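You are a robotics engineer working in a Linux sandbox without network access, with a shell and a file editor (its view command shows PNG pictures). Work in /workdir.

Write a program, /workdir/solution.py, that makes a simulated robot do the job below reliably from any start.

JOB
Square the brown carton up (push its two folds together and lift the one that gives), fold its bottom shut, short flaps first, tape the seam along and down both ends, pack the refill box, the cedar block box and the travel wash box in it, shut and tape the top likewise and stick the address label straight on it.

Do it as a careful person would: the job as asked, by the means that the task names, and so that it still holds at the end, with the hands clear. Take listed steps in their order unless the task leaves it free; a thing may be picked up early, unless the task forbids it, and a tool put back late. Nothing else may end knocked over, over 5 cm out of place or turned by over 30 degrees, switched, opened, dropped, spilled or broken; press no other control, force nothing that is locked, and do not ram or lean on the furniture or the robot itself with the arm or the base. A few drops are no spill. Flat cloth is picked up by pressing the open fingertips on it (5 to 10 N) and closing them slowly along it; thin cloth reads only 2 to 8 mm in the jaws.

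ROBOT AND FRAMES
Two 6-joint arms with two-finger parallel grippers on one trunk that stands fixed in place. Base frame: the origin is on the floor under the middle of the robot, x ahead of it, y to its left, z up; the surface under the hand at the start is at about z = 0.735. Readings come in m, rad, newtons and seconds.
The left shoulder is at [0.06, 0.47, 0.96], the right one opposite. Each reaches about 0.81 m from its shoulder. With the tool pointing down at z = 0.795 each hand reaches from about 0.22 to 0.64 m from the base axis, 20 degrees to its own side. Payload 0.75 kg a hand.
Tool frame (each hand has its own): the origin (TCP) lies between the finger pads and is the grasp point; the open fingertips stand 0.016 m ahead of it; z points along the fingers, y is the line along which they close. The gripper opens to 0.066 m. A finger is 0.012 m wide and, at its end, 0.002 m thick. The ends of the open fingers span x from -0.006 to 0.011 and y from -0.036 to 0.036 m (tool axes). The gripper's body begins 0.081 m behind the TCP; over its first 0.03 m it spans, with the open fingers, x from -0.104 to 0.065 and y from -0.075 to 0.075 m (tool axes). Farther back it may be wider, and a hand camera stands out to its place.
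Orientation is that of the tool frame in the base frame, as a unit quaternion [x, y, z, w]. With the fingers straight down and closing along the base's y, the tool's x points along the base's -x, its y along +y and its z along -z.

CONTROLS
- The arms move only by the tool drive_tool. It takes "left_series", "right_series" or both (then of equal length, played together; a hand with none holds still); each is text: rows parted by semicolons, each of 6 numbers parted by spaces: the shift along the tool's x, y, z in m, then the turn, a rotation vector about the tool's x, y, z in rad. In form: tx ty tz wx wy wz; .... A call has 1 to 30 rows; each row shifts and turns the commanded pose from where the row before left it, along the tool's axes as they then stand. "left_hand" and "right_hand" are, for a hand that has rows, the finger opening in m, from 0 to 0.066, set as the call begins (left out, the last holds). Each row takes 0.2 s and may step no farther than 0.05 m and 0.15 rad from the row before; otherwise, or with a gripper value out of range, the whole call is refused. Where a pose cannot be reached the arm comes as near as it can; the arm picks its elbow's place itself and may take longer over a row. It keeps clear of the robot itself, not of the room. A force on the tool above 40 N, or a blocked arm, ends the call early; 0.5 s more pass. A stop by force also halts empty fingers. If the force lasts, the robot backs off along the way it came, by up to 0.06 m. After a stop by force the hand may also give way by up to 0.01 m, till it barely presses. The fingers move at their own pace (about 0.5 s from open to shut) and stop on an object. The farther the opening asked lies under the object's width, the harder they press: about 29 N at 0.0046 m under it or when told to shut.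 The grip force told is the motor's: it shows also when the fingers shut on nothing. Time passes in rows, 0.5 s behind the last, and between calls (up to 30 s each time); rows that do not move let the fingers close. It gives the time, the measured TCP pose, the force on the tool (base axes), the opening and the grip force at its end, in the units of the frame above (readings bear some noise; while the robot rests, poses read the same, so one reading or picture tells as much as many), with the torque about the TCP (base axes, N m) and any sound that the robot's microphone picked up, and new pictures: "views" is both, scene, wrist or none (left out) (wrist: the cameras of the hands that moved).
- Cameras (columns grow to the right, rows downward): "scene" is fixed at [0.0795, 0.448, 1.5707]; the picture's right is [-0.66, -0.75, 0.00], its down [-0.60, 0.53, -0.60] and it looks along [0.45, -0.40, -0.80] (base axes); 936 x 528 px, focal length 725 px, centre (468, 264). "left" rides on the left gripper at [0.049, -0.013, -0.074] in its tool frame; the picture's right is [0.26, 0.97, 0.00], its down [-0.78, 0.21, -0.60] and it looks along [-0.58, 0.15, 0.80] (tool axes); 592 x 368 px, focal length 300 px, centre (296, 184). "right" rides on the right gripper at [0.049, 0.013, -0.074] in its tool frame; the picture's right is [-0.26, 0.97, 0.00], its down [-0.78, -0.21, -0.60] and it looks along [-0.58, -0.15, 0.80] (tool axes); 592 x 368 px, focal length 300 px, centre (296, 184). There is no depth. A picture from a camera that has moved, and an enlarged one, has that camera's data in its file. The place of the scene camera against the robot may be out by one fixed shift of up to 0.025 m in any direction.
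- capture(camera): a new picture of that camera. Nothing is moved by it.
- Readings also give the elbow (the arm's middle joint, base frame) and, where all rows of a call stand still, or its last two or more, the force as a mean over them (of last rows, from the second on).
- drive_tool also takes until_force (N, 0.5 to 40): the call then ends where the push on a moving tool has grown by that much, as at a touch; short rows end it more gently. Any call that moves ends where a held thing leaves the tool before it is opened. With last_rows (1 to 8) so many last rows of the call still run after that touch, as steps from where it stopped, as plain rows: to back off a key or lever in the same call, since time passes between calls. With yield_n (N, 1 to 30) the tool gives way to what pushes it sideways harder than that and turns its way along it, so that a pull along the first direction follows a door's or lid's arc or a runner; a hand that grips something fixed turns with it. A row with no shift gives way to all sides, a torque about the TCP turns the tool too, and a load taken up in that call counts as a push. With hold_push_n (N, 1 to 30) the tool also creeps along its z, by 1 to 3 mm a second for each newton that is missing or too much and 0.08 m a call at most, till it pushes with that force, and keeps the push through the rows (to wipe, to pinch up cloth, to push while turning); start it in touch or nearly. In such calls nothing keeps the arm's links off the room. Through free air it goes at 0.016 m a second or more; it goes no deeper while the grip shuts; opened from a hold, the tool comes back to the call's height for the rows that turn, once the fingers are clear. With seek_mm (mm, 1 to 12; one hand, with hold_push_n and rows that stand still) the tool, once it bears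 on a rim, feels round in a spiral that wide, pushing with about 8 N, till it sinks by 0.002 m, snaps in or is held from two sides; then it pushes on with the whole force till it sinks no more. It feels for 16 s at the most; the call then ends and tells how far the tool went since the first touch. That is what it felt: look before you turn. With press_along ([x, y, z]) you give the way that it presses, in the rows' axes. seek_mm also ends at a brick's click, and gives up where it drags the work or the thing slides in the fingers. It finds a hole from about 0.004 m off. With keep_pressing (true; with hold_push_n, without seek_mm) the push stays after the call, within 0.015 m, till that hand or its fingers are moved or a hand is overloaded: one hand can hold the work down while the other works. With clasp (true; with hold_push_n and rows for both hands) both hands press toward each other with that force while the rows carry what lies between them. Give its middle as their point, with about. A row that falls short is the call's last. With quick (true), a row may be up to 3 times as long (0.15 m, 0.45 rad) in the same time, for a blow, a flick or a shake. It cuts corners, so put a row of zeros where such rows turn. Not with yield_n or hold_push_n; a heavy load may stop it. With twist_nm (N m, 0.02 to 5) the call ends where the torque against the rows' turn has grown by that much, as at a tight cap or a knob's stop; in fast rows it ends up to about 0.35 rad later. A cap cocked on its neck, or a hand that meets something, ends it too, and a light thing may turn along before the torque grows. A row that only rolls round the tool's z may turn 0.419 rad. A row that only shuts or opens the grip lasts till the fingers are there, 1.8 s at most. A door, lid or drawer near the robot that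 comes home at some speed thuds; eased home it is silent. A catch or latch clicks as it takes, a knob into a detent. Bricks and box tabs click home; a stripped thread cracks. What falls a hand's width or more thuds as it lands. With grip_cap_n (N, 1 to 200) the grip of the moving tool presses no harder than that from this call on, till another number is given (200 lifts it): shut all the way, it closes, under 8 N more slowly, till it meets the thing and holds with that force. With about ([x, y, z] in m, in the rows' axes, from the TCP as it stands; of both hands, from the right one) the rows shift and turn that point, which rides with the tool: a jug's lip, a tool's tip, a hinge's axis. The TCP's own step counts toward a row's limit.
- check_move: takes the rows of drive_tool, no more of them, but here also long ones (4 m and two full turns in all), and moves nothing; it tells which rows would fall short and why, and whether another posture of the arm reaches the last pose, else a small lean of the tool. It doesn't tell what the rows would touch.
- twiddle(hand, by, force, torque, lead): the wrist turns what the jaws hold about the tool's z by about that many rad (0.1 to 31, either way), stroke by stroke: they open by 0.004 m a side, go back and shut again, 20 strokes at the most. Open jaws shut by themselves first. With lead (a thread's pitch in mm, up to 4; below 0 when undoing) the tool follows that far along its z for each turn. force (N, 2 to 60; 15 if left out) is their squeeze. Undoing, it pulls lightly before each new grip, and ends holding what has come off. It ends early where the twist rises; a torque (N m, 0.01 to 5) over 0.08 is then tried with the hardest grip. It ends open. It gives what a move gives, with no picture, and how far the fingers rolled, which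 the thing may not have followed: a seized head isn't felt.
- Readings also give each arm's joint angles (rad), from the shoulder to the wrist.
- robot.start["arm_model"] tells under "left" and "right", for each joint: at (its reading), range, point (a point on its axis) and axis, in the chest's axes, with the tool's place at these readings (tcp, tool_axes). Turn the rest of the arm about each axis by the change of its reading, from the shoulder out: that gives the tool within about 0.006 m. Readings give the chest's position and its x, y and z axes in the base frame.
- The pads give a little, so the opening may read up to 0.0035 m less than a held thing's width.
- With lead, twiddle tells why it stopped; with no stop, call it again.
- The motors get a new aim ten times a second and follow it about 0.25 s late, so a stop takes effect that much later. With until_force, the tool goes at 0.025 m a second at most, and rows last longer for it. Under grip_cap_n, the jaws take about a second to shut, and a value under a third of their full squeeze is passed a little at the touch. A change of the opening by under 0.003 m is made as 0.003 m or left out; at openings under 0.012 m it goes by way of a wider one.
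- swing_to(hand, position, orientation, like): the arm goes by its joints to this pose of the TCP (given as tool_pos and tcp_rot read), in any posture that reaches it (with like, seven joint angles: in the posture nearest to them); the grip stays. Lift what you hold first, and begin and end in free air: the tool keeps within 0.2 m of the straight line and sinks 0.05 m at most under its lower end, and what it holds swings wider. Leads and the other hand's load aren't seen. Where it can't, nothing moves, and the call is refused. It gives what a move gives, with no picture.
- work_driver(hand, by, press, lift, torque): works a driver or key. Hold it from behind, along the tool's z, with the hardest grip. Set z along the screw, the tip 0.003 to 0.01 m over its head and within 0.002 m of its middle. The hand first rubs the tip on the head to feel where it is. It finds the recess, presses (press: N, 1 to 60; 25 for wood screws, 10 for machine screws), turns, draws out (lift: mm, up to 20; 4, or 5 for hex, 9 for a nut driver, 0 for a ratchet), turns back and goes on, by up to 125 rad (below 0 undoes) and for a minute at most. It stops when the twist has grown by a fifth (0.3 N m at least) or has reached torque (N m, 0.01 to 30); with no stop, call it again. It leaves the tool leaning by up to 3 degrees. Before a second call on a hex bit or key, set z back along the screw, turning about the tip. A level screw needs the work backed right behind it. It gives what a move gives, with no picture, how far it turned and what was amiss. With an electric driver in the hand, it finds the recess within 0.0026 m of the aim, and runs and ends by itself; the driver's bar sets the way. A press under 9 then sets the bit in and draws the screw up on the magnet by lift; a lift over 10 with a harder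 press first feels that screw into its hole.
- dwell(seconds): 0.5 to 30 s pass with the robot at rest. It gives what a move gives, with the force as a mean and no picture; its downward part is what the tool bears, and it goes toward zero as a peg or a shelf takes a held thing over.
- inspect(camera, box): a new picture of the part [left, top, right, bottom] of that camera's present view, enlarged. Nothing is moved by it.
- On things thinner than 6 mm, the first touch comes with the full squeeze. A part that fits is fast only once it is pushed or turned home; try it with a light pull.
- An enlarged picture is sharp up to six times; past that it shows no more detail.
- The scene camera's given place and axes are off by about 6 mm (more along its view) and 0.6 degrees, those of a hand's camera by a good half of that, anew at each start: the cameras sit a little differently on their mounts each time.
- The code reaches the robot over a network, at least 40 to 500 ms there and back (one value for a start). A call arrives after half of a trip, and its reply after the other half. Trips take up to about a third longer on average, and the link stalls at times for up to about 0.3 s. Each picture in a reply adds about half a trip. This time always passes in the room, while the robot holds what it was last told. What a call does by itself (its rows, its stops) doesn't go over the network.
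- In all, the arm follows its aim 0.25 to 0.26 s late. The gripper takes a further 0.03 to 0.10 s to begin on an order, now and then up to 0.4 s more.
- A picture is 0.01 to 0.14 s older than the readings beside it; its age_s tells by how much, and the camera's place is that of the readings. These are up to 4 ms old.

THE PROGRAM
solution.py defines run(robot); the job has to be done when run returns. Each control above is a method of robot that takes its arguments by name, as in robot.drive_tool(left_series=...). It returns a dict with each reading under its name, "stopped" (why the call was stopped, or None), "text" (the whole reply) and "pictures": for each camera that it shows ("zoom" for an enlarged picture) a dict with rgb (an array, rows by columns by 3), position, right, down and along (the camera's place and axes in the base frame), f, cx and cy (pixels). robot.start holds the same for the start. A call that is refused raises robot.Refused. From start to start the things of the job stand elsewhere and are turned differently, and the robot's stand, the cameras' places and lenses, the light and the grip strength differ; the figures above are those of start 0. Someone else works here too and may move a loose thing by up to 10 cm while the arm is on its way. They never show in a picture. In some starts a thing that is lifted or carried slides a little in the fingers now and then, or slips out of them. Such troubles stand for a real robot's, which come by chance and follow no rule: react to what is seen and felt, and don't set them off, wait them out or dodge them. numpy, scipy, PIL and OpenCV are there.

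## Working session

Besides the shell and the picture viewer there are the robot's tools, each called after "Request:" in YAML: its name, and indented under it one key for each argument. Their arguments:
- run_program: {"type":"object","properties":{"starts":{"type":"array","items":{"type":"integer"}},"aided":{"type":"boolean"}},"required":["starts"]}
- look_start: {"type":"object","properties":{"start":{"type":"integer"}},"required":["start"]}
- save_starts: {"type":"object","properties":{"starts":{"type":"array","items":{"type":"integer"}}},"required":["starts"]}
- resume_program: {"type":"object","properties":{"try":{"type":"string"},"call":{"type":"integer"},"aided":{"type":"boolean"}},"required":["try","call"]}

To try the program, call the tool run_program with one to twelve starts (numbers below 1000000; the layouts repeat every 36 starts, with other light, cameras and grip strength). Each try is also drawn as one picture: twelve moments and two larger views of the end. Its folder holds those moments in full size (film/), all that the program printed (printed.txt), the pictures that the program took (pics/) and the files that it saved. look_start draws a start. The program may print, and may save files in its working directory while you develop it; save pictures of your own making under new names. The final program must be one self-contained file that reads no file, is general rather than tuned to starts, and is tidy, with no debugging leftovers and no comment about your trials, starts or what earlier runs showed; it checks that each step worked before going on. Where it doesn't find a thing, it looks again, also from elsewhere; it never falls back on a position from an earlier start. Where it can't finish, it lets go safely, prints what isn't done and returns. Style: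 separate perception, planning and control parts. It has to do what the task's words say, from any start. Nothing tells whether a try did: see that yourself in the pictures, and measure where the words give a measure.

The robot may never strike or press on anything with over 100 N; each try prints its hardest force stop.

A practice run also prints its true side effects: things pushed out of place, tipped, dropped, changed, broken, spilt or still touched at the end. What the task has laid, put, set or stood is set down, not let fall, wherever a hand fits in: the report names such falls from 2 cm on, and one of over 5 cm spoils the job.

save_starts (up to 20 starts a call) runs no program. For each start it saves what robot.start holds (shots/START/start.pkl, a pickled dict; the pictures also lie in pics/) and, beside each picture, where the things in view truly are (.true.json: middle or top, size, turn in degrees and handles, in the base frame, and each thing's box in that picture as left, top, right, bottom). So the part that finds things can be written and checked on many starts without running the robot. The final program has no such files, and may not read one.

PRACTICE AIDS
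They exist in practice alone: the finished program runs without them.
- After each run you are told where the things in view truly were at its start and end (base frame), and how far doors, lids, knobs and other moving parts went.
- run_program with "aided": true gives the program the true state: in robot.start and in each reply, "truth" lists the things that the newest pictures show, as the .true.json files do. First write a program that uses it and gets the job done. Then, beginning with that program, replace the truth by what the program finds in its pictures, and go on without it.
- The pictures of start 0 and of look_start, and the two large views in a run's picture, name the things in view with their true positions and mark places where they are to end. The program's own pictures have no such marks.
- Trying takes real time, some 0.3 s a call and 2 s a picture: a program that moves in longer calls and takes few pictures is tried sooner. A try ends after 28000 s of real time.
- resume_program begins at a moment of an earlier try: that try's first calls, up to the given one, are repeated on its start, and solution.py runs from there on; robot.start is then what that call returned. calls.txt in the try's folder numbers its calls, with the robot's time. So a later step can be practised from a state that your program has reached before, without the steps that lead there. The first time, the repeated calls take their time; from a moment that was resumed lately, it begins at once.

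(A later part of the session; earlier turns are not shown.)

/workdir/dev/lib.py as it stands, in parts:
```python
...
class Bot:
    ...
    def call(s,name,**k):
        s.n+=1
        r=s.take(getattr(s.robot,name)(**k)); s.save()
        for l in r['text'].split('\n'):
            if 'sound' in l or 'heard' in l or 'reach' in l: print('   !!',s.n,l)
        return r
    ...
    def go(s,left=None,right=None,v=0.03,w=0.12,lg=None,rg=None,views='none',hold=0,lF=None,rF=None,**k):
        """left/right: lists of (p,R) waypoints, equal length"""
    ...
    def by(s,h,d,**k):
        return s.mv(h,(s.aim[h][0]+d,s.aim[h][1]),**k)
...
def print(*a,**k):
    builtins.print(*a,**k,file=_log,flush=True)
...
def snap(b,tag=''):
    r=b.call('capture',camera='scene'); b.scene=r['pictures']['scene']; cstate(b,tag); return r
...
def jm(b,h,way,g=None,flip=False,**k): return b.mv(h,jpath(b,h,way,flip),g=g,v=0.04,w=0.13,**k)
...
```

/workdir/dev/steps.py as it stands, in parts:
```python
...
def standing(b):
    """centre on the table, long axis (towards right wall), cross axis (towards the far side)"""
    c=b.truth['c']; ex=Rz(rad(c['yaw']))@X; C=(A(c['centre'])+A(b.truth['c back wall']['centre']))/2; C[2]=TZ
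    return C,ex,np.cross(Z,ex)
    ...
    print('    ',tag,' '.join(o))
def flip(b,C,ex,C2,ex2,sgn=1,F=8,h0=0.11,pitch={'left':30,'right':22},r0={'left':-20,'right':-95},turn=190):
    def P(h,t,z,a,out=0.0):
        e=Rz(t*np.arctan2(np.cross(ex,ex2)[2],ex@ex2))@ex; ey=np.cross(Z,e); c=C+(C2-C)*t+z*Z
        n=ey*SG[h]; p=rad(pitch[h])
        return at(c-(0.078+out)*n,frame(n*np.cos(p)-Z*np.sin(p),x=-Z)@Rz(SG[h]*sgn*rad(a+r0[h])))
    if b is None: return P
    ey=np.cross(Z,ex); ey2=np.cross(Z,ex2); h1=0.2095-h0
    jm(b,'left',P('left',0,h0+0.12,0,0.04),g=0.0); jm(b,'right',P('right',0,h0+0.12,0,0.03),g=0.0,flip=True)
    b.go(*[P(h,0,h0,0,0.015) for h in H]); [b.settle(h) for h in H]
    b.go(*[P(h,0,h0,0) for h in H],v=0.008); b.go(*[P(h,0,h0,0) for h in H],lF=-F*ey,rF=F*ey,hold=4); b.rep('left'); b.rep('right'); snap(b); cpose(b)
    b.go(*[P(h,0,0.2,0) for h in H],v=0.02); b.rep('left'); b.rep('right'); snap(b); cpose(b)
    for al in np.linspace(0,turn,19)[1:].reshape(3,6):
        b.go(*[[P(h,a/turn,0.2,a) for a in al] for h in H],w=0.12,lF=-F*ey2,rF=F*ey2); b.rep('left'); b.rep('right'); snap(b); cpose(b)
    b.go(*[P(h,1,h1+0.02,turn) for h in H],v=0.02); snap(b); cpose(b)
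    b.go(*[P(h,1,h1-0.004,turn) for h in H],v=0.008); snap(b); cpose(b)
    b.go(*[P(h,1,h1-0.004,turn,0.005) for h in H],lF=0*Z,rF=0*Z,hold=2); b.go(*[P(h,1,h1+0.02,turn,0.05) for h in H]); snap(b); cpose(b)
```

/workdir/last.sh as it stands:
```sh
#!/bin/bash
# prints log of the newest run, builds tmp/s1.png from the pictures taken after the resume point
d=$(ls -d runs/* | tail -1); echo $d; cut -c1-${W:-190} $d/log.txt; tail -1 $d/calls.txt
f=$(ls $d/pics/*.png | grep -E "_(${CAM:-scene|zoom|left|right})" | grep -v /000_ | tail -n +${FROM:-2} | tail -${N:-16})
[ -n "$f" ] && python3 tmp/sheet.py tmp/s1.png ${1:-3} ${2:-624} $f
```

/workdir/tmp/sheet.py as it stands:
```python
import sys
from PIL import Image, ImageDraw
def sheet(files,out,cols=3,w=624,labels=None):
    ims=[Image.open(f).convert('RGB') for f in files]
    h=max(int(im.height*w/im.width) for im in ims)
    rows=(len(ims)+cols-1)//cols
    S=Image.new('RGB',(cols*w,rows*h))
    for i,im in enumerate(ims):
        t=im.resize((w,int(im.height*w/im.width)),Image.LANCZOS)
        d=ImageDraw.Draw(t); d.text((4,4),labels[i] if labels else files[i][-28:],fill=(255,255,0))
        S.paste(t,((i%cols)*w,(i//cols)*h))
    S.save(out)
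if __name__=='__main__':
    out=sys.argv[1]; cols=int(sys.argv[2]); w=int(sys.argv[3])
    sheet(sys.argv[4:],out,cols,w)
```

Request:
resume_program:
  try: "056_start26"
  call: 255
  aided: true

```text
start 26: the program ran to its end; ended at 401 s after 28 calls; force stops 0; side effects: parcel is still touched; parcel back is still touched; picture: runs/058_start26/film.png
truly, at the start (base frame, m): brown carton middle [0.435, 0.12, 0.737], turned -90.0 degrees; refill box middle [0.344, 0.383, 0.755], turned -164.0 degrees; brown carton inside top [0.375, 0.12, 0.813], turned -90.0 degrees; cedar block box middle [0.652, 0.31, 0.75], turned 152.0 degrees; travel wash box middle [0.649, 0.154, 0.752], turned -96.0 degrees; address label middle [0.565, -0.275, 0.81], turned -90.0 degrees; brown carton back bottom flap middle [0.331, -0.03, 0.746], turned to 0.0 degrees (shut 90.0, open 0.0); brown carton back wall middle [0.435, -0.03, 0.746], turned to 178.0 degrees (shut 90.0, open 0.0); brown carton front bottom flap middle [0.331, 0.12, 0.737], turned to 0.0 degrees (shut 90.0, open 0.0); brown carton left bottom flap middle [0.335, 0.155, 0.743], turned to 0.0 degrees (shut 90.0, open 0.0); brown carton back top flap middle [0.539, -0.03, 0.746], turned to 0.0 degrees (shut 90.0, open 0.0); brown carton left wall middle [0.435, 0.155, 0.743], turned to 2.0 degrees (shut 90.0, open 0.0); red tape gun middle [0.383, -0.316, 0.764], turned -70.0 degrees; brown carton left top flap middle [0.535, 0.155, 0.743], turned to 0.0 degrees (shut 90.0, open 0.0); brown carton front top flap middle [0.539, 0.12, 0.737], turned to 0.0 degrees (shut 90.0, open 0.0); label feeder middle [0.591, -0.275, 0.772], turned -90.0 degrees
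truly, at the end (base frame, m): brown carton middle [0.277, -0.093, 0.877], turned -31.0 degrees; refill box middle [0.344, 0.383, 0.755], turned -164.0 degrees; brown carton inside top [0.317, -0.028, 0.936], turned -31.0 degrees; cedar block box middle [0.652, 0.31, 0.75], turned 152.0 degrees; travel wash box middle [0.649, 0.154, 0.752], turned -96.0 degrees; address label middle [0.565, -0.275, 0.81], turned -90.0 degrees; brown carton back wall middle [0.363, 0.034, 0.877], turned to 92.6 degrees (shut 90.0, open 0.0); brown carton back top flap middle [0.363, 0.034, 0.773], turned to 0.2 degrees (shut 90.0, open 0.0); brown carton front top flap middle [0.278, -0.093, 0.773], turned to 0.9 degrees (shut 90.0, open 0.0); brown carton front bottom flap middle [0.297, -0.061, 0.942], turned to 90.2 degrees (shut 90.0, open 0.0); brown carton right wall middle [0.416, -0.088, 0.877], turned to 87.4 degrees (shut 90.0, open 0.0); brown carton back bottom flap middle [0.343, 0.002, 0.943], turned to 89.3 degrees (shut 90.0, open 0.0); brown carton right bottom flap middle [0.384, -0.067, 0.938], turned to 90.7 degrees (shut 90.0, open 0.0); brown carton right top flap middle [0.416, -0.088, 0.777], turned to -0.0 degrees (shut 90.0, open 0.0); brown carton left bottom flap middle [0.256, 0.008, 0.937], turned to 91.6 degrees (shut 90.0, open 0.0); brown carton left wall middle [0.225, 0.029, 0.876], turned to 87.4 degrees (shut 90.0, open 0.0)
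truly, parts that move: brown carton back bottom flap turns from 90 (shut) to 0 (open) degrees: 0 at the start, 0 to 89.4 on the way, 89.3 at the end; brown carton back wall turns from 90 (shut) to 0 (open) degrees: 178 at the start, 92.5 to 178 on the way, 92.6 at the end; brown carton front bottom flap turns from 90 (shut) to 0 (open) degrees: 0 at the start, 0 to 90.2 on the way, 90.2 at the end; brown carton left bottom flap turns from 90 (shut) to 0 (open) degrees: 0 at the start, 0 to 91.9 on the way, 91.6 at the end; brown carton back top flap turns from 90 (shut) to 0 (open) degrees: 0 at the start, 0 to 1.1 on the way, 0.2 at the end; brown carton left wall turns from 90 (shut) to 0 (open) degrees: 2 at the start, 2 to 87.5 on the way, 87.4 at the end; brown carton left top flap turns from 90 (shut) to 0 (open) degrees: 0 at the start, 0 to 0 on the way, 0 at the end; brown carton front top flap turns from 90 (shut) to 0 (open) degrees: 0 at the start, 0 to 1.4 on the way, 0.9 at the end
```

```bash
cd /workdir; W=130 N=10 ./last.sh 4 468
```

```text
runs/058_start26
#257 12 l p[0.407 0.034 0.873] e[ 4  3 -5] er[ 0.7 -0.5  0.1] F[10  9 -5] T[ 0.   -0.11  0.06] w0.0 g19 
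#257  r p[ 0.316 -0.128  0.876] e[3 3 0] er[ 0.2 -0.3  0.2] F[ -6 -10  -3] T[ 0.1  -0.07 -0.09] w0.0 g19 
      c[0.321, -0.112, 0.888] cbw[0.401, 0.019, 0.876] clw[0.263, 0.008, 0.882] crw[0.459, -0.101, 0.882] cftf[0.318, -0.118, 0.78
#261 17 l p[0.405 0.035 0.866] e[  2   4 -12] er[ 1.5 -0.2 -0.4] F[11 14 -7] T[ 0.04 -0.13  0.12] w0.0 g18 
#261  r p[ 0.319 -0.126  0.882] e[6 5 6] er[ 1.  -1.  -0.2] F[ -7 -13  -1] T[ 0.08 -0.11 -0.05] w0.0 g20 
      c[0.29, -0.09, 0.902] cbw[0.368, 0.039, 0.875] clw[0.231, 0.029, 0.888] crw[0.427, -0.079, 0.888] cftf[0.282, -0.105, 0.799]
#267 p20 F5 l p[0.405 0.034 0.87 ] e[ 1  3 -5] er[ 0.6  0.3 -0. ] F[ 8  1 -4] T[-0.01 -0.06  0.1 ] w0.0 g19 
#267  r p[ 0.313 -0.128  0.876] e[-1  3  1] er[ 0.  -0.1  0.7] F[-1 -2 -4] T[ 0.05 -0.08 -0.02] w0.0 g20 
      c[0.283, -0.089, 0.897] cbw[0.369, 0.037, 0.875] clw[0.231, 0.033, 0.886] crw[0.421, -0.085, 0.886] cftf[0.276, -0.101, 0.79
#271 p20 F8 l p[0.405 0.035 0.869] e[ 1  4 -7] er[ 1.   0.3 -0.3] F[10  4 -4] T[ 0.03 -0.1   0.12] w0.0 g19 
#271  r p[ 0.315 -0.127  0.877] e[1 4 2] er[ 0.2 -0.4  0.4] F[-2 -5 -4] T[ 0.03 -0.13  0.01] w0.0 g20 
      c[0.281, -0.085, 0.904] cbw[0.364, 0.041, 0.878] clw[0.226, 0.035, 0.887] crw[0.419, -0.079, 0.895] cftf[0.275, -0.102, 0.80
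#277 p2 F5 l p[0.404 0.031 0.867] e[ 0 -1 -4] er[ 0.6  0.2 -0.1] F[ 8  0 -5] T[-0.08  0.   -0.03] w0.0 g19 
#277  r p[ 0.314 -0.131  0.869] e[ 2  1 -2] er[-0.2 -0.3 -0.1] F[ 0 -2 -6] T[ 0.03 -0.11 -0.01] w0.0 g20 
      c[0.273, -0.091, 0.895] cbw[0.359, 0.037, 0.892] clw[0.222, 0.03, 0.875] crw[0.411, -0.084, 0.912] cftf[0.287, -0.101, 0.792
#281 p2 F8 l p[0.405 0.032 0.867] e[ 1 -1 -4] er[ 0.7  0.2 -0.1] F[ 9  3 -5] T[-0.06 -0.06  0.11] w0.0 g18 
#281  r p[ 0.316 -0.131  0.869] e[ 3  2 -1] er[ 0.  -0.1 -0.3] F[-2 -5 -6] T[ 0.03 -0.05 -0.03] w0.0 g21 
      c[0.275, -0.09, 0.895] cbw[0.36, 0.038, 0.893] clw[0.223, 0.031, 0.875] crw[0.412, -0.083, 0.913] cftf[0.289, -0.101, 0.793]
283 401.4 s drive_tool
```

```bash
cd /workdir
cat > solution.py <<'E'
import sys; sys.path.insert(0,'/workdir/dev')
from lib import *
from steps import *
def run(robot):
    b=Bot(robot,('056_start26',255))
    C,ex,ey=standing(b); P=flip(None,C,ex,C,ex)
    b.go(*[P(h,0,0.11,0,0.012) for h in H],lF=0*Z,rF=0*Z,hold=3)
    for p,r,g in ((8,-65,0),(14,-65,0),(14,65,0),(14,0,0),(14,0,0.066),(25,0,0.066)):
        P=flip(None,C,ex,C,ex,pitch={'left':p,'right':p},r0={'left':r,'right':r}); F=5
        b.go(*[P(h,0,0.11,0,0.012) for h in H],lg=g,rg=g)
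        b.go(*[P(h,0,0.11,0) for h in H],lF=-F*ey,rF=F*ey,hold=4,v=0.008)
        b.go(*[P(h,0,0.135,0) for h in H],v=0.005); b.call('capture',camera='scene')
        print(p,r,g,'right',b.truth['c']['centre'][2]-0.8765,'left',b.truth['c back wall']['centre'][2]-0.876,b.truth['c back wall']['at']==b.n,b.truth['c']['centre'])
        b.go(*[P(h,0,0.11,0) for h in H],v=0.005)
        b.go(*[P(h,0,0.11,0,0.012) for h in H],lF=0*Z,rF=0*Z,hold=3)
E
python3 dev/dry.py 056_start26 255 | tail -1
```

```text
Traceback (most recent call last):
  File "/workdir/dev/dry.py", line 44, in <module>
    runpy.run_path('/workdir/solution.py')['run'](Dry(sys.argv[1:])); sys.stdout.write('dry ok\n')
    ~~~~~~~~~~~~~~~~~~~~~~~~~~~~~~~~~~~~~~~~~~~~~^^^^^^^^^^^^^^^^^^^
  File "/workdir/solution.py", line 10, in run
    b.go(*[P(h,0,0.11,0,0.012) for h in H],lg=g,rg=g)
    ~~~~^^^^^^^^^^^^^^^^^^^^^^^^^^^^^^^^^^^^^^^^^^^^^
  File "/workdir/dev/lib.py", line 136, in go
    if (q<QLO).any() or (q>QHI).any() or np.abs(q-q0).max()>0.6: raise ValueError(f'limit {h} {p} {q} {q0}')
                                                                 ^^^^^^^^^^^^^^^^^^^^^^^^^^^^^^^^^^^^^^^^^^^
ValueError: limit left [0.4095 0.0419 0.8494] [ 0.5325  0.9166  1.3416  1.3887  1.3449 -3.0794] [ 0.5389  0.8928  1.35    1.3502  1.3112 -2.9566]
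```

Request:
resume_program:
  try: "056_start26"
  call: 255
  aided: true

```text
start 26: the program crashed; ended at 361 s after 1 calls; force stops 0; side effects: none; picture: runs/059_start26/film.png
truly, at the start (base frame, m): brown carton middle [0.435, 0.12, 0.737], turned -90.0 degrees; refill box middle [0.344, 0.383, 0.755], turned -164.0 degrees; brown carton inside top [0.375, 0.12, 0.813], turned -90.0 degrees; cedar block box middle [0.652, 0.31, 0.75], turned 152.0 degrees; travel wash box middle [0.649, 0.154, 0.752], turned -96.0 degrees; address label middle [0.565, -0.275, 0.81], turned -90.0 degrees; brown carton back bottom flap middle [0.331, -0.03, 0.746], turned to 0.0 degrees (shut 90.0, open 0.0); brown carton back wall middle [0.435, -0.03, 0.746], turned to 178.0 degrees (shut 90.0, open 0.0); brown carton front bottom flap middle [0.331, 0.12, 0.737], turned to 0.0 degrees (shut 90.0, open 0.0); brown carton left bottom flap middle [0.335, 0.155, 0.743], turned to 0.0 degrees (shut 90.0, open 0.0); brown carton back top flap middle [0.539, -0.03, 0.746], turned to 0.0 degrees (shut 90.0, open 0.0); brown carton left wall middle [0.435, 0.155, 0.743], turned to 2.0 degrees (shut 90.0, open 0.0); red tape gun middle [0.383, -0.316, 0.764], turned -70.0 degrees; brown carton left top flap middle [0.535, 0.155, 0.743], turned to 0.0 degrees (shut 90.0, open 0.0); brown carton front top flap middle [0.539, 0.12, 0.737], turned to 0.0 degrees (shut 90.0, open 0.0); label feeder middle [0.591, -0.275, 0.772], turned -90.0 degrees
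truly, at the end (base frame, m): brown carton middle [0.317, -0.119, 0.876], turned -28.0 degrees; brown carton inside top [0.354, -0.052, 0.936], turned -28.0 degrees; cedar block box middle [0.652, 0.31, 0.75], turned 152.0 degrees; travel wash box middle [0.649, 0.154, 0.752], turned -96.0 degrees; address label middle [0.565, -0.275, 0.81], turned -90.0 degrees; brown carton back wall middle [0.396, 0.013, 0.876], turned to 92.5 degrees (shut 90.0, open 0.0); brown carton back top flap middle [0.396, 0.012, 0.773], turned to 1.0 degrees (shut 90.0, open 0.0); brown carton front top flap middle [0.318, -0.118, 0.773], turned to 1.3 degrees (shut 90.0, open 0.0); brown carton front bottom flap middle [0.336, -0.086, 0.942], turned to 90.2 degrees (shut 90.0, open 0.0); brown carton back bottom flap middle [0.378, -0.021, 0.943], turned to 89.4 degrees (shut 90.0, open 0.0); brown carton left bottom flap middle [0.291, -0.019, 0.937], turned to 91.9 degrees (shut 90.0, open 0.0); brown carton left wall middle [0.258, 0.0, 0.876], turned to 87.5 degrees (shut 90.0, open 0.0); brown carton right bottom flap middle [0.422, -0.087, 0.938], turned to 90.8 degrees (shut 90.0, open 0.0); brown carton right wall middle [0.455, -0.106, 0.876], turned to 87.5 degrees (shut 90.0, open 0.0); brown carton left top flap middle [0.258, 0.0, 0.777], turned to 0.0 degrees (shut 90.0, open 0.0); red tape gun middle [0.377, -0.341, 0.764], turned -69.0 degrees
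truly, parts that move: brown carton back bottom flap turns from 90 (shut) to 0 (open) degrees: 0 at the start, 0 to 89.4 on the way, 89.4 at the end; brown carton back wall turns from 90 (shut) to 0 (open) degrees: 178 at the start, 92.5 to 178 on the way, 92.5 at the end; brown carton front bottom flap turns from 90 (shut) to 0 (open) degrees: 0 at the start, 0 to 90.2 on the way, 90.2 at the end; brown carton left bottom flap turns from 90 (shut) to 0 (open) degrees: 0 at the start, 0 to 91.9 on the way, 91.9 at the end; brown carton back top flap turns from 90 (shut) to 0 (open) degrees: 0 at the start, 0 to 1.1 on the way, 1 at the end; brown carton left wall turns from 90 (shut) to 0 (open) degrees: 2 at the start, 2 to 87.5 on the way, 87.5 at the end; brown carton left top flap turns from 90 (shut) to 0 (open) degrees: 0 at the start, 0 to 0 on the way, 0 at the end; brown carton front top flap turns from 90 (shut) to 0 (open) degrees: 0 at the start, 0 to 1.4 on the way, 1.3 at the end
Traceback (most recent call last):
  File "solution.py", line 10, in run
    b.go(*[P(h,0,0.11,0,0.012) for h in H],lg=g,rg=g)
    ~~~~^^^^^^^^^^^^^^^^^^^^^^^^^^^^^^^^^^^^^^^^^^^^^
  File "/workdir/dev/lib.py", line 136, in go
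    if (q<QLO).any() or (q>QHI).any() or np.abs(q-q0).max()>0.6: raise ValueError(f'limit {h} {p} {q} {q0}')
                                                                 ^^^^^^^^^^^^^^^^^^^^^^^^^^^^^^^^^^^^^^^^^^^
ValueError: limit left [0.4095 0.0419 0.8494] [ 0.5325  0.9166  1.3416  1.3887  1.3449 -3.0794] [ 0.5389  0.8928  1.35    1.3502  1.3112 -2.9566]
```

```bash
cd /workdir; W=130 N=10 ./last.sh 4 468
```

```text
runs/059_start26
256 360.9 s drive_toolls: cannot access 'runs/059_start26/pics/*.png': No such file or directory
```

```bash
cd /workdir; sed -i 's/((8,-65,0),(14,-65,0),(14,65,0),(14,0,0),(14,0,0.066),(25,0,0.066))/((8,90,0),(14,90,0),(14,45,0),(14,0,0),(14,0,0.066),(25,0,0.066))/' solution.py; python3 dev/dry.py 056_start26 255 2>&1 | tail -1
```

```text
ValueError: limit right [ 0.3074 -0.1421  0.8493] [ 0.907   0.4639  2.5737 -0.0383 -1.1925 -3.0956] [ 0.9053  0.4508  2.5733 -0.0426 -1.165  -2.9773]
```

```bash
cd /workdir; sed -i "s/r0={'left':r,'right':r}/r0={'left':r,'right':-r}/" solution.py; python3 dev/dry.py 056_start26 255 2>&1 | tail -1
```

```text
dry ok
```

Request:
resume_program:
  try: "056_start26"
  call: 255
  aided: true

```text
start 26: the program ran to its end; ended at 418 s after 37 calls; force stops 0; side effects: none; picture: runs/060_start26/film.png
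truly, at the start (base frame, m): brown carton middle [0.435, 0.12, 0.737], turned -90.0 degrees; refill box middle [0.344, 0.383, 0.755], turned -164.0 degrees; brown carton inside top [0.375, 0.12, 0.813], turned -90.0 degrees; cedar block box middle [0.652, 0.31, 0.75], turned 152.0 degrees; travel wash box middle [0.649, 0.154, 0.752], turned -96.0 degrees; address label middle [0.565, -0.275, 0.81], turned -90.0 degrees; brown carton back bottom flap middle [0.331, -0.03, 0.746], turned to 0.0 degrees (shut 90.0, open 0.0); brown carton back wall middle [0.435, -0.03, 0.746], turned to 178.0 degrees (shut 90.0, open 0.0); brown carton front bottom flap middle [0.331, 0.12, 0.737], turned to 0.0 degrees (shut 90.0, open 0.0); brown carton left bottom flap middle [0.335, 0.155, 0.743], turned to 0.0 degrees (shut 90.0, open 0.0); brown carton back top flap middle [0.539, -0.03, 0.746], turned to 0.0 degrees (shut 90.0, open 0.0); brown carton left wall middle [0.435, 0.155, 0.743], turned to 2.0 degrees (shut 90.0, open 0.0); red tape gun middle [0.383, -0.316, 0.764], turned -70.0 degrees; brown carton left top flap middle [0.535, 0.155, 0.743], turned to 0.0 degrees (shut 90.0, open 0.0); brown carton front top flap middle [0.539, 0.12, 0.737], turned to 0.0 degrees (shut 90.0, open 0.0); label feeder middle [0.591, -0.275, 0.772], turned -90.0 degrees
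truly, at the end (base frame, m): brown carton middle [0.315, -0.115, 0.876], turned -30.0 degrees; brown carton inside top [0.354, -0.049, 0.936], turned -30.0 degrees; cedar block box middle [0.652, 0.31, 0.75], turned 152.0 degrees; travel wash box middle [0.649, 0.154, 0.752], turned -96.0 degrees; address label middle [0.565, -0.275, 0.81], turned -90.0 degrees; brown carton back wall middle [0.398, 0.015, 0.876], turned to 92.6 degrees (shut 90.0, open 0.0); brown carton back top flap middle [0.398, 0.014, 0.773], turned to 0.9 degrees (shut 90.0, open 0.0); brown carton front top flap middle [0.315, -0.115, 0.773], turned to -0.4 degrees (shut 90.0, open 0.0); brown carton front bottom flap middle [0.335, -0.082, 0.942], turned to 90.2 degrees (shut 90.0, open 0.0); brown carton back bottom flap middle [0.379, -0.019, 0.943], turned to 89.3 degrees (shut 90.0, open 0.0); brown carton left bottom flap middle [0.292, -0.015, 0.937], turned to 91.7 degrees (shut 90.0, open 0.0); brown carton left wall middle [0.26, 0.006, 0.876], turned to 87.4 degrees (shut 90.0, open 0.0); brown carton right bottom flap middle [0.421, -0.086, 0.938], turned to 90.6 degrees (shut 90.0, open 0.0); brown carton right wall middle [0.454, -0.106, 0.876], turned to 87.4 degrees (shut 90.0, open 0.0); brown carton left top flap middle [0.26, 0.006, 0.777], turned to 0.0 degrees (shut 90.0, open 0.0); red tape gun middle [0.377, -0.341, 0.764], turned -69.0 degrees
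truly, parts that move: brown carton back bottom flap turns from 90 (shut) to 0 (open) degrees: 0 at the start, 0 to 89.4 on the way, 89.3 at the end; brown carton back wall turns from 90 (shut) to 0 (open) degrees: 178 at the start, 92.5 to 178 on the way, 92.6 at the end; brown carton front bottom flap turns from 90 (shut) to 0 (open) degrees: 0 at the start, 0 to 90.2 on the way, 90.2 at the end; brown carton left bottom flap turns from 90 (shut) to 0 (open) degrees: 0 at the start, 0 to 91.9 on the way, 91.7 at the end; brown carton back top flap turns from 90 (shut) to 0 (open) degrees: 0 at the start, 0 to 1.4 on the way, 0.9 at the end; brown carton left wall turns from 90 (shut) to 0 (open) degrees: 2 at the start, 2 to 87.5 on the way, 87.4 at the end; brown carton left top flap turns from 90 (shut) to 0 (open) degrees: 0 at the start, 0 to 0 on the way, 0 at the end; brown carton front top flap turns from 90 (shut) to 0 (open) degrees: 0 at the start, -0.6 to 1.4 on the way, -0.4 at the end
```

```bash
cd /workdir; W=130 N=10 ./last.sh 4 468
```

```text
runs/060_start26
8 90 0 right 0.02850000000000008 left 0.02200000000000002 True [0.318, -0.116, 0.905]
14 90 0 right 0.02750000000000008 left 0.027000000000000024 True [0.318, -0.116, 0.904]
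14 45 0 right 0.02850000000000008 left 0.02200000000000002 True [0.316, -0.113, 0.905]
14 0 0 right 0.030500000000000083 left 0.02300000000000002 True [0.313, -0.112, 0.907]
14 0 0.066 right 0.02750000000000008 left 0.020000000000000018 True [0.315, -0.113, 0.904]
25 0 0.066 right 0.0015000000000000568 left 0.0 True [0.317, -0.114, 0.878]
292 417.8 s drive_tool
```

```bash
cd /workdir
sed -i "s/F=8,h0=0.11,pitch={'left':30,'right':22},r0={'left':-20,'right':-95},turn=190/F=8,h0=0.105,pitch={'left':10,'right':10},r0={'left':88,'right':-92},turn=183/" dev/steps.py
cat > solution.py <<'E'
import sys; sys.path.insert(0,'/workdir/dev')
from lib import *
from steps import *
def run(robot):
    b=Bot(robot,('054_start26',243))
    C,ex,ey=standing(b)
    b.by('right',0.1*Z-0.05*Y)
    flip(b,C,ex,C,ex)
E
python3 dev/dry.py 054_start26 243 2>&1 | tail -1
```

```text
dry ok
```

Request:
resume_program:
  try: "054_start26"
  call: 243
  aided: true

```text
start 26: the program ran to its end; ended at 373 s after 26 calls; force stops 0; side effects: none; picture: runs/061_start26/film.png
truly, at the start (base frame, m): brown carton middle [0.435, 0.12, 0.737], turned -90.0 degrees; refill box middle [0.344, 0.383, 0.755], turned -164.0 degrees; brown carton inside top [0.375, 0.12, 0.813], turned -90.0 degrees; cedar block box middle [0.652, 0.31, 0.75], turned 152.0 degrees; travel wash box middle [0.649, 0.154, 0.752], turned -96.0 degrees; address label middle [0.565, -0.275, 0.81], turned -90.0 degrees; brown carton back bottom flap middle [0.331, -0.03, 0.746], turned to 0.0 degrees (shut 90.0, open 0.0); brown carton back wall middle [0.435, -0.03, 0.746], turned to 178.0 degrees (shut 90.0, open 0.0); brown carton front bottom flap middle [0.331, 0.12, 0.737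], turned to 0.0 degrees (shut 90.0, open 0.0); brown carton left bottom flap middle [0.335, 0.155, 0.743], turned to 0.0 degrees (shut 90.0, open 0.0); brown carton back top flap middle [0.539, -0.03, 0.746], turned to 0.0 degrees (shut 90.0, open 0.0); brown carton left wall middle [0.435, 0.155, 0.743], turned to 2.0 degrees (shut 90.0, open 0.0); red tape gun middle [0.383, -0.316, 0.764], turned -70.0 degrees; brown carton left top flap middle [0.535, 0.155, 0.743], turned to 0.0 degrees (shut 90.0, open 0.0); brown carton front top flap middle [0.539, 0.12, 0.737], turned to 0.0 degrees (shut 90.0, open 0.0); label feeder middle [0.591, -0.275, 0.772], turned -90.0 degrees
truly, at the end (base frame, m): brown carton middle [0.279, -0.092, 0.849], turned 56.0 degrees; refill box middle [0.344, 0.383, 0.755], turned -164.0 degrees; brown carton inside top [0.272, 0.004, 0.845], turned 56.0 degrees; cedar block box middle [0.652, 0.31, 0.75], turned 152.0 degrees; travel wash box middle [0.649, 0.154, 0.752], turned -96.0 degrees; address label middle [0.565, -0.275, 0.81], turned -90.0 degrees; brown carton back wall middle [0.364, 0.036, 0.848], turned to 92.6 degrees (shut 90.0, open 0.0); brown carton front top flap middle [0.366, -0.149, 0.849], turned to 1.2 degrees (shut 90.0, open 0.0); brown carton back top flap middle [0.45, -0.022, 0.848], turned to 0.6 degrees (shut 90.0, open 0.0); brown carton back bottom flap middle [0.288, 0.04, 0.85], turned to 89.4 degrees (shut 90.0, open 0.0); brown carton front bottom flap middle [0.245, -0.024, 0.847], turned to 90.2 degrees (shut 90.0, open 0.0); brown carton right wall middle [0.324, -0.024, 0.96], turned to 87.4 degrees (shut 90.0, open 0.0); brown carton right top flap middle [0.407, -0.08, 0.96], turned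 to 0.0 degrees (shut 90.0, open 0.0); brown carton right bottom flap middle [0.272, 0.01, 0.922], turned to 89.9 degrees (shut 90.0, open 0.0); brown carton left bottom flap middle [0.267, 0.002, 0.775], turned to 89.9 degrees (shut 90.0, open 0.0); brown carton left wall middle [0.319, -0.032, 0.737], turned to 87.4 degrees (shut 90.0, open 0.0)
truly, parts that move: brown carton back bottom flap turns from 90 (shut) to 0 (open) degrees: 0 at the start, 0 to 89.4 on the way, 89.4 at the end; brown carton back wall turns from 90 (shut) to 0 (open) degrees: 178 at the start, 92.5 to 178 on the way, 92.6 at the end; brown carton front bottom flap turns from 90 (shut) to 0 (open) degrees: 0 at the start, 0 to 90.2 on the way, 90.2 at the end; brown carton left bottom flap turns from 90 (shut) to 0 (open) degrees: 0 at the start, 0 to 91.9 on the way, 89.9 at the end; brown carton back top flap turns from 90 (shut) to 0 (open) degrees: 0 at the start, 0 to 1.9 on the way, 0.6 at the end; brown carton left wall turns from 90 (shut) to 0 (open) degrees: 2 at the start, 2 to 87.5 on the way, 87.4 at the end; brown carton left top flap turns from 90 (shut) to 0 (open) degrees: 0 at the start, 0 to 0 on the way, 0 at the end; brown carton front top flap turns from 90 (shut) to 0 (open) degrees: 0 at the start, 0 to 1.4 on the way, 1.2 at the end
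```

```bash
cd /workdir; W=150 N=8 ./last.sh 4 468
```

```text
runs/061_start26
   !! 248 right hand out of reach, approached as far as the arm can: row 5 (row 5: the arm would meet the robot's body; short by 0.005 m and 0.0 rad)
#253  l p[0.404 0.033 0.841] e[ 0  0 -1] er[0.2 0.3 0.1] F[3 9 2] T[ 0.    0.1  -0.13] w0.0 g19 
#253  r p[ 0.312 -0.131  0.843] e[-1  1  0] er[-0.2  0.2 -0.1] F[-4 -9  3] T[-0.07  0.01 -0.06] w0.0 g20 
  #254  C[0.291, -0.099, 0.878] y-35.0 t90 bbf=89.4 btf=0.6 bw=92.5 fbf=90.2 ftf=1.3 lbf=91.9 lw=87.5 rbf=90.8 rw=87.5
      c[0.291, -0.099, 0.878] cbw[0.385, 0.023, 0.876] clw[0.247, 0.027, 0.877] crw[0.43, -0.102, 0.877] cftf[0.291, -0.098, 0.774] cbtf[0.385, 0.022,
#255  l p[0.401 0.036 0.93 ] e[-3  3 -7] er[ 0.8  0.5 -0.5] F[ 8  5 -6] T[-0.01 -0.12 -0.04] w0.0 g19 
#255  r p[ 0.312 -0.128  0.944] e[-1  3  6] er[ 0.5 -0.7  0.6] F[-2 -5 -3] T[ 0.01 -0.12 -0.12] w0.0 g20 
  #256  C[0.291, -0.093, 0.979] y-35.0 t95 bbf=89.4 btf=0.6 bw=92.5 fbf=90.2 ftf=1.3 lbf=91.9 lw=87.5 rbf=90.8 rw=87.5
      c[0.291, -0.093, 0.979] cbw[0.384, 0.028, 0.965] clw[0.246, 0.032, 0.97] crw[0.429, -0.097, 0.973] cftf[0.287, -0.101, 0.875] cbtf[0.38, 0.02, 0
#257  l p[0.403 0.038 0.932] e[-1  5 -6] er[ 0.6 -0.  -0.4] F[ 7  7 -4] T[-0.07 -0.03 -0.12] w0.0 g19 
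#257  r p[ 0.312 -0.129  0.943] e[-1  2  5] er[-0.1 -0.6  0.4] F[-4 -8 -3] T[-0.08  0.03 -0.1 ] w0.0 g20 
  #258  C[0.325, -0.112, 0.988] y-53.0 t100 bbf=89.4 btf=0.6 bw=92.6 fbf=90.2 ftf=1.3 lbf=91.2 lw=87.4 rbf=90.3 rw=87.4
      c[0.325, -0.112, 0.988] cbw[0.417, 0.006, 0.955] clw[0.335, -0.005, 1.066] crw[0.407, -0.101, 0.877] cftf[0.248, -0.066, 0.936] cbtf[0.34, 0.051
#259  l p[0.403 0.036 0.934] e[-1  4 -4] er[ 0.4 -0.2 -0.2] F[ 9  4 -4] T[-0.01 -0.03 -0.1 ] w0.0 g19 
#259  r p[ 0.311 -0.128  0.944] e[-2  4  6] er[ 0.1 -0.9  0.8] F[-3 -6  0] T[-0.14  0.01  0.03] w0.0 g19 
  #260  C[0.309, -0.111, 0.898] y154.0 t90 bbf=89.4 btf=0.6 bw=92.6 fbf=90.2 ftf=1.3 lbf=89.9 lw=87.4 rbf=89.9 rw=87.4
      c[0.309, -0.111, 0.898] cbw[0.371, 0.03, 0.902] clw[0.412, -0.075, 0.822] crw[0.267, -0.006, 0.978] cftf[0.374, -0.142, 0.972] cbtf[0.436, -0.00
#261  l p[0.401 0.034 0.934] e[-3  2 -4] er[ 0.3 -0.4 -0.3] F[ 8  6 -4] T[ 0.08 -0.11 -0.01] w0.0 g19 
#261  r p[ 0.308 -0.127  0.944] e[-5  5  7] er[-0.  -0.9  1.4] F[-4 -6 -1] T[ 0.01 -0.08 -0.01] w0.0 g20 
  #262  C[0.285, -0.095, 0.905] y149.0 t90 bbf=89.4 btf=0.6 bw=92.6 fbf=90.2 ftf=1.3 lbf=89.9 lw=87.4 rbf=89.9 rw=87.4
      c[0.285, -0.095, 0.905] cbw[0.364, 0.036, 0.912] clw[0.351, -0.045, 0.801] crw[0.298, -0.014, 1.016] cftf[0.37, -0.148, 0.934] cbtf[0.449, -0.01
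  #264  C[0.28, -0.09, 0.849] y56.0 t92 bbf=89.4 btf=0.6 bw=92.6 fbf=90.2 ftf=1.3 lbf=89.9 lw=87.4 rbf=89.9 rw=87.4
      c[0.28, -0.09, 0.849] cbw[0.365, 0.038, 0.85] clw[0.321, -0.029, 0.738] crw[0.325, -0.023, 0.961] cftf[0.367, -0.147, 0.849] cbtf[0.451, -0.02, 
  #266  C[0.281, -0.089, 0.849] y55.0 t93 bbf=89.4 btf=0.6 bw=92.6 fbf=90.2 ftf=1.2 lbf=89.9 lw=87.4 rbf=89.9 rw=87.4
      c[0.281, -0.089, 0.849] cbw[0.369, 0.037, 0.848] clw[0.322, -0.03, 0.737] crw[0.328, -0.022, 0.96] cftf[0.367, -0.148, 0.849] cbtf[0.454, -0.022
  #269  C[0.279, -0.092, 0.849] y56.0 t93 bbf=89.4 btf=0.6 bw=92.6 fbf=90.2 ftf=1.2 lbf=89.9 lw=87.4 rbf=89.9 rw=87.4
      c[0.279, -0.092, 0.849] cbw[0.364, 0.036, 0.848] clw[0.319, -0.032, 0.737] crw[0.324, -0.024, 0.96] cftf[0.366, -0.149, 0.849] cbtf[0.45, -0.022
269 373.1 s capture
```

View /workdir/tmp/s1.png

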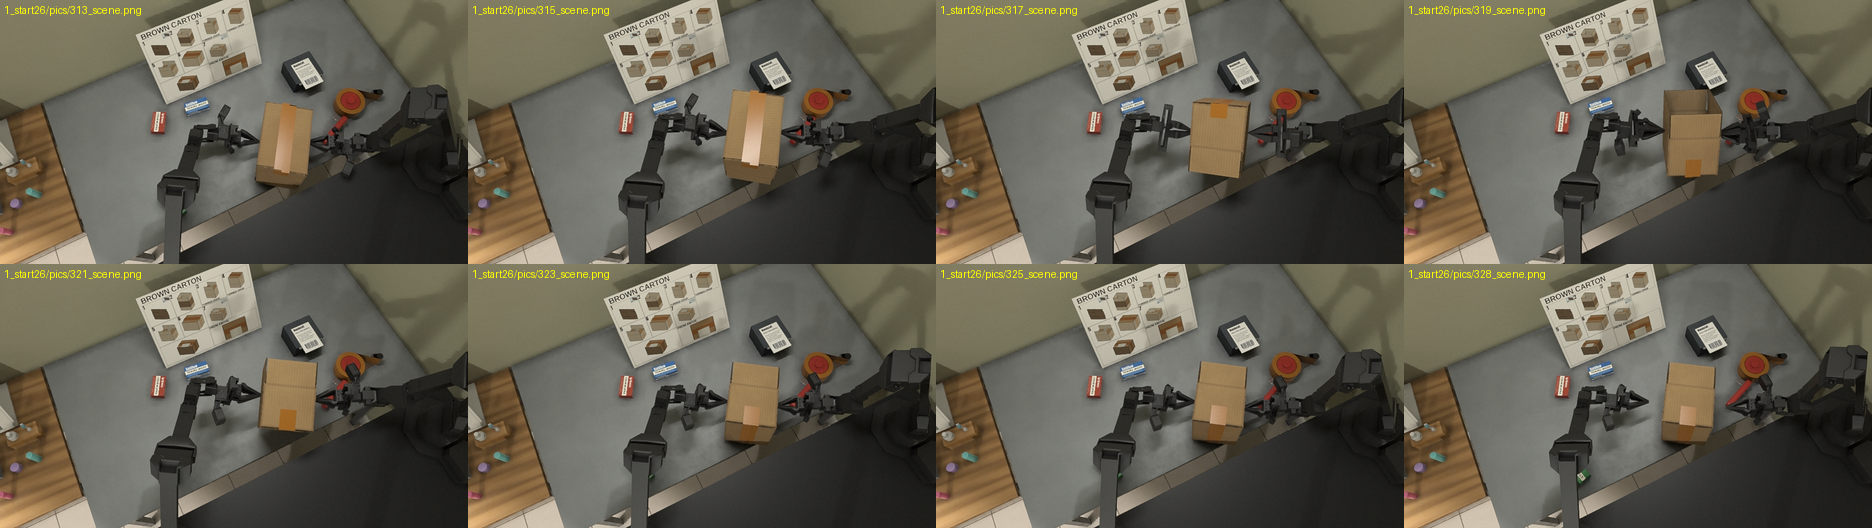

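```bash
cd /workdir
python3 - <<'E'
s=open('dev/steps.py').read()
s=s.replace("F=8,h0=0.105,","F=12,h0=0.12,")
s=s.replace("jm(b,'left',P('left',0,h0+0.12,0,0.04),g=0.0); jm(b,'right',P('right',0,h0+0.12,0,0.03),g=0.0,flip=True)","jm(b,'left',P('left',0,h0+0.14,0,0.05),g=0.0); jm(b,'right',P('right',0,h0+0.2,0,0.02),g=0.0,flip=True); snap(b)")
s=s.replace("b.go(*[P(h,1,h1+0.02,turn,0.05) for h in H])","b.go(*[[P(h,1,h1+0.03,turn,0.015),P(h,1,0.3,turn,0.03)] for h in H])")
open('dev/steps.py','w').write(s)
E
sed -i 's/0.1\*Z-0.05\*Y/0.14*Z-0.05*Y/; s/flip(b,C,ex,C,ex)/flip(b,C,ex,A([0.375,-0.04,TZ]),ex)/' solution.py; python3 dev/dry.py 054_start26 243 2>&1 | tail -1
```

```text
dry ok
```

Request:
resume_program:
  try: "054_start26"
  call: 243
  aided: true

```text
start 26: the program ran to its end; ended at 374 s after 26 calls; force stops 0; side effects: none; picture: runs/062_start26/film.png
truly, at the start (base frame, m): brown carton middle [0.435, 0.12, 0.737], turned -90.0 degrees; refill box middle [0.344, 0.383, 0.755], turned -164.0 degrees; brown carton inside top [0.375, 0.12, 0.813], turned -90.0 degrees; cedar block box middle [0.652, 0.31, 0.75], turned 152.0 degrees; travel wash box middle [0.649, 0.154, 0.752], turned -96.0 degrees; address label middle [0.565, -0.275, 0.81], turned -90.0 degrees; brown carton back bottom flap middle [0.331, -0.03, 0.746], turned to 0.0 degrees (shut 90.0, open 0.0); brown carton back wall middle [0.435, -0.03, 0.746], turned to 178.0 degrees (shut 90.0, open 0.0); brown carton front bottom flap middle [0.331, 0.12, 0.737], turned to 0.0 degrees (shut 90.0, open 0.0); brown carton left bottom flap middle [0.335, 0.155, 0.743], turned to 0.0 degrees (shut 90.0, open 0.0); brown carton back top flap middle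 [0.539, -0.03, 0.746], turned to 0.0 degrees (shut 90.0, open 0.0); brown carton left wall middle [0.435, 0.155, 0.743], turned to 2.0 degrees (shut 90.0, open 0.0); red tape gun middle [0.383, -0.316, 0.764], turned -70.0 degrees; brown carton left top flap middle [0.535, 0.155, 0.743], turned to 0.0 degrees (shut 90.0, open 0.0); brown carton front top flap middle [0.539, 0.12, 0.737], turned to 0.0 degrees (shut 90.0, open 0.0); label feeder middle [0.591, -0.275, 0.772], turned -90.0 degrees
truly, at the end (base frame, m): brown carton middle [0.331, -0.108, 0.802], turned 150.0 degrees; refill box middle [0.344, 0.383, 0.755], turned -164.0 degrees; brown carton inside top [0.37, -0.041, 0.744], turned 150.0 degrees; cedar block box middle [0.652, 0.31, 0.75], turned 152.0 degrees; travel wash box middle [0.649, 0.154, 0.752], turned -96.0 degrees; address label middle [0.565, -0.275, 0.81], turned -90.0 degrees; brown carton back top flap middle [0.401, 0.027, 0.908], turned to 0.9 degrees (shut 90.0, open 0.0); brown carton front top flap middle [0.331, -0.108, 0.906], turned to 1.1 degrees (shut 90.0, open 0.0); brown carton left top flap middle [0.463, -0.096, 0.903], turned to 0.0 degrees (shut 90.0, open 0.0); brown carton right top flap middle [0.269, 0.015, 0.903], turned to -0.0 degrees (shut 90.0, open 0.0); brown carton back wall middle [0.402, 0.028, 0.804], turned to 92.6 degrees (shut 90.0, open 0.0); brown carton left wall middle [0.464, -0.095, 0.803], turned to 87.4 degrees (shut 90.0, open 0.0); brown carton right wall middle [0.27, 0.016, 0.803], turned to 87.4 degrees (shut 90.0, open 0.0); brown carton back bottom flap middle [0.383, -0.004, 0.738], turned to 89.4 degrees (shut 90.0, open 0.0); brown carton front bottom flap middle [0.351, -0.074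, 0.737], turned to 90.2 degrees (shut 90.0, open 0.0); brown carton left bottom flap middle [0.43, -0.077, 0.741], turned to 89.9 degrees (shut 90.0, open 0.0)
truly, parts that move: brown carton back bottom flap turns from 90 (shut) to 0 (open) degrees: 0 at the start, 0 to 89.4 on the way, 89.4 at the end; brown carton back wall turns from 90 (shut) to 0 (open) degrees: 178 at the start, 92.5 to 178 on the way, 92.6 at the end; brown carton front bottom flap turns from 90 (shut) to 0 (open) degrees: 0 at the start, 0 to 90.2 on the way, 90.2 at the end; brown carton left bottom flap turns from 90 (shut) to 0 (open) degrees: 0 at the start, 0 to 91.9 on the way, 89.9 at the end; brown carton back top flap turns from 90 (shut) to 0 (open) degrees: 0 at the start, 0 to 1.9 on the way, 0.9 at the end; brown carton left wall turns from 90 (shut) to 0 (open) degrees: 2 at the start, 2 to 87.5 on the way, 87.4 at the end; brown carton left top flap turns from 90 (shut) to 0 (open) degrees: 0 at the start, 0 to 0 on the way, 0 at the end; brown carton front top flap turns from 90 (shut) to 0 (open) degrees: 0 at the start, 0 to 1.4 on the way, 1.1 at the end
```

```bash
cd /workdir; W=120 N=8 ./last.sh 4 468
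```

```text
runs/062_start26
  #248  C[0.318, -0.115, 0.876] y-29.0 t90 bbf=89.4 btf=1.9 bw=92.5 fbf=90.2 lbf=91.9 lw=87.5 rbf=90.9 rw=87.5
#253  l p[0.403 0.033 0.856] e[-1  0 -2] er[0.3 0.4 0. ] F[ 1 16  3] T[0.04 0.   0.1 ] w0.0 g18 
#253  r p[ 0.313 -0.13   0.856] e[ 0  1 -2] er[-0.5  0.2  0.2] F[ -9 -15   4] T[ 0.13 -0.09 -0.11] w0.0 g20 
  #254  C[0.318, -0.117, 0.876] y-29.0 t90 bbf=89.4 btf=1.1 bw=92.5 fbf=90.2 ftf=1.1 lbf=91.9 lw=87.5 rbf=90.9 rw=87.5
      c[0.318, -0.117, 0.876] cbw[0.398, 0.014, 0.876] clw[0.261, 0.004, 0.876] crw[0.455, -0.106, 0.876] cftf[0.318, -0
#255  l p[0.402 0.034 0.93 ] e[-1  2 -8] er[ 0.7  0.5 -0.1] F[11  6 -5] T[ 0.02 -0.09  0.06] w0.0 g19 
#255  r p[ 0.313 -0.127  0.942] e[0 4 4] er[ 0.6 -0.7  0.4] F[-4 -6 -2] T[ 0.11 -0.06 -0.11] w0.0 g20 
  #256  C[0.316, -0.111, 0.964] y-30.0 t95 bbf=89.4 btf=0.9 bw=92.5 fbf=90.2 ftf=1.1 lbf=91.9 lw=87.5 rbf=90.9 rw=87.5
      c[0.316, -0.111, 0.964] cbw[0.399, 0.017, 0.951] clw[0.261, 0.009, 0.956] crw[0.454, -0.103, 0.958] cftf[0.313, -0
#257  l p[0.408 0.036 0.935] e[-2  1 -2] er[ 0.2 -0.6 -0.6] F[ 3 12 -1] T[-0.07 -0.07 -0.06] w0.0 g19 
#257  r p[ 0.317 -0.128  0.934] e[-2  0 -4] er[-0.9 -0.   0.2] F[-10 -12   3] T[-0.02  0.02  0.  ] w0.0 g20 
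  #258  C[0.33, -0.12, 0.945] y-36.0 t91 bbf=89.4 btf=0.9 bw=92.5 fbf=90.2 ftf=1.1 lbf=91.1 lw=87.5 rbf=90.2 rw=87.5
      c[0.33, -0.12, 0.945] cbw[0.418, 0.005, 0.937] clw[0.329, -0.025, 1.038] crw[0.418, -0.09, 0.843] cftf[0.254, -0.0
#259  l p[0.414 0.039 0.937] e[-1  0 -1] er[ 0.  -0.5 -0.4] F[ 1 13  0] T[-0.01 -0.06  0.05] w0.0 g18 
#259  r p[ 0.322 -0.124  0.934] e[-2  1 -4] er[-0.9 -0.2  0.6] F[-10 -14   1] T[ 0.04 -0.09  0.02] w0.0 g20 
  #260  C[0.331, -0.116, 0.931] y153.0 t95 bbf=89.4 btf=0.9 bw=92.6 fbf=90.2 ftf=1.1 lbf=89.9 lw=87.5 rbf=89.9 rw=87.5
      c[0.331, -0.116, 0.931] cbw[0.417, 0.01, 0.912] clw[0.426, -0.079, 1.017] crw[0.323, -0.026, 0.826] cftf[0.262, -0
#261  l p[0.419 0.04  0.934] e[-1 -2 -3] er[ 0.1 -0.7 -0.3] F[ 2 12 -1] T[-0.01 -0.08  0.03] w0.0 g18 
#261  r p[ 0.328 -0.122  0.935] e[-2  0 -3] er[-0.7 -0.4  0.2] F[ -9 -12   2] T[ 0.04 -0.1   0.08] w0.0 g20 
  #262  C[0.326, -0.106, 0.927] y148.0 t99 bbf=89.4 btf=0.9 bw=92.6 fbf=90.2 ftf=1.1 lbf=89.9 lw=87.5 rbf=89.9 rw=87.5
      c[0.326, -0.106, 0.927] cbw[0.4, 0.026, 0.903] clw[0.458, -0.1, 0.912] crw[0.268, 0.019, 0.918] cftf[0.336, -0.094
  #264  C[0.328, -0.107, 0.837] y150.0 t98 bbf=89.4 btf=0.9 bw=92.6 fbf=90.2 ftf=1.1 lbf=89.9 lw=87.4 rbf=89.9 rw=87.4
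      c[0.328, -0.107, 0.837] cbw[0.398, 0.027, 0.815] clw[0.46, -0.096, 0.822] crw[0.267, 0.016, 0.829] cftf[0.339, -0.
  #266  C[0.33, -0.108, 0.814] y149.0 t94 bbf=89.4 btf=0.9 bw=92.6 fbf=90.2 ftf=1.1 lbf=89.9 lw=87.4 rbf=89.9 rw=87.4
      c[0.33, -0.108, 0.814] cbw[0.404, 0.026, 0.802] clw[0.463, -0.099, 0.808] crw[0.271, 0.017, 0.808] cftf[0.335, -0.
  #269  C[0.331, -0.108, 0.802] y150.0 t89 bbf=89.4 btf=0.9 bw=92.6 fbf=90.2 ftf=1.1 lbf=89.9 lw=87.4 rw=87.4
      c[0.331, -0.108, 0.802] cbw[0.402, 0.028, 0.804] clw[0.464, -0.095, 0.803] crw[0.27, 0.016, 0.803] cftf[0.331, -0.
269 374.3 s capture
```

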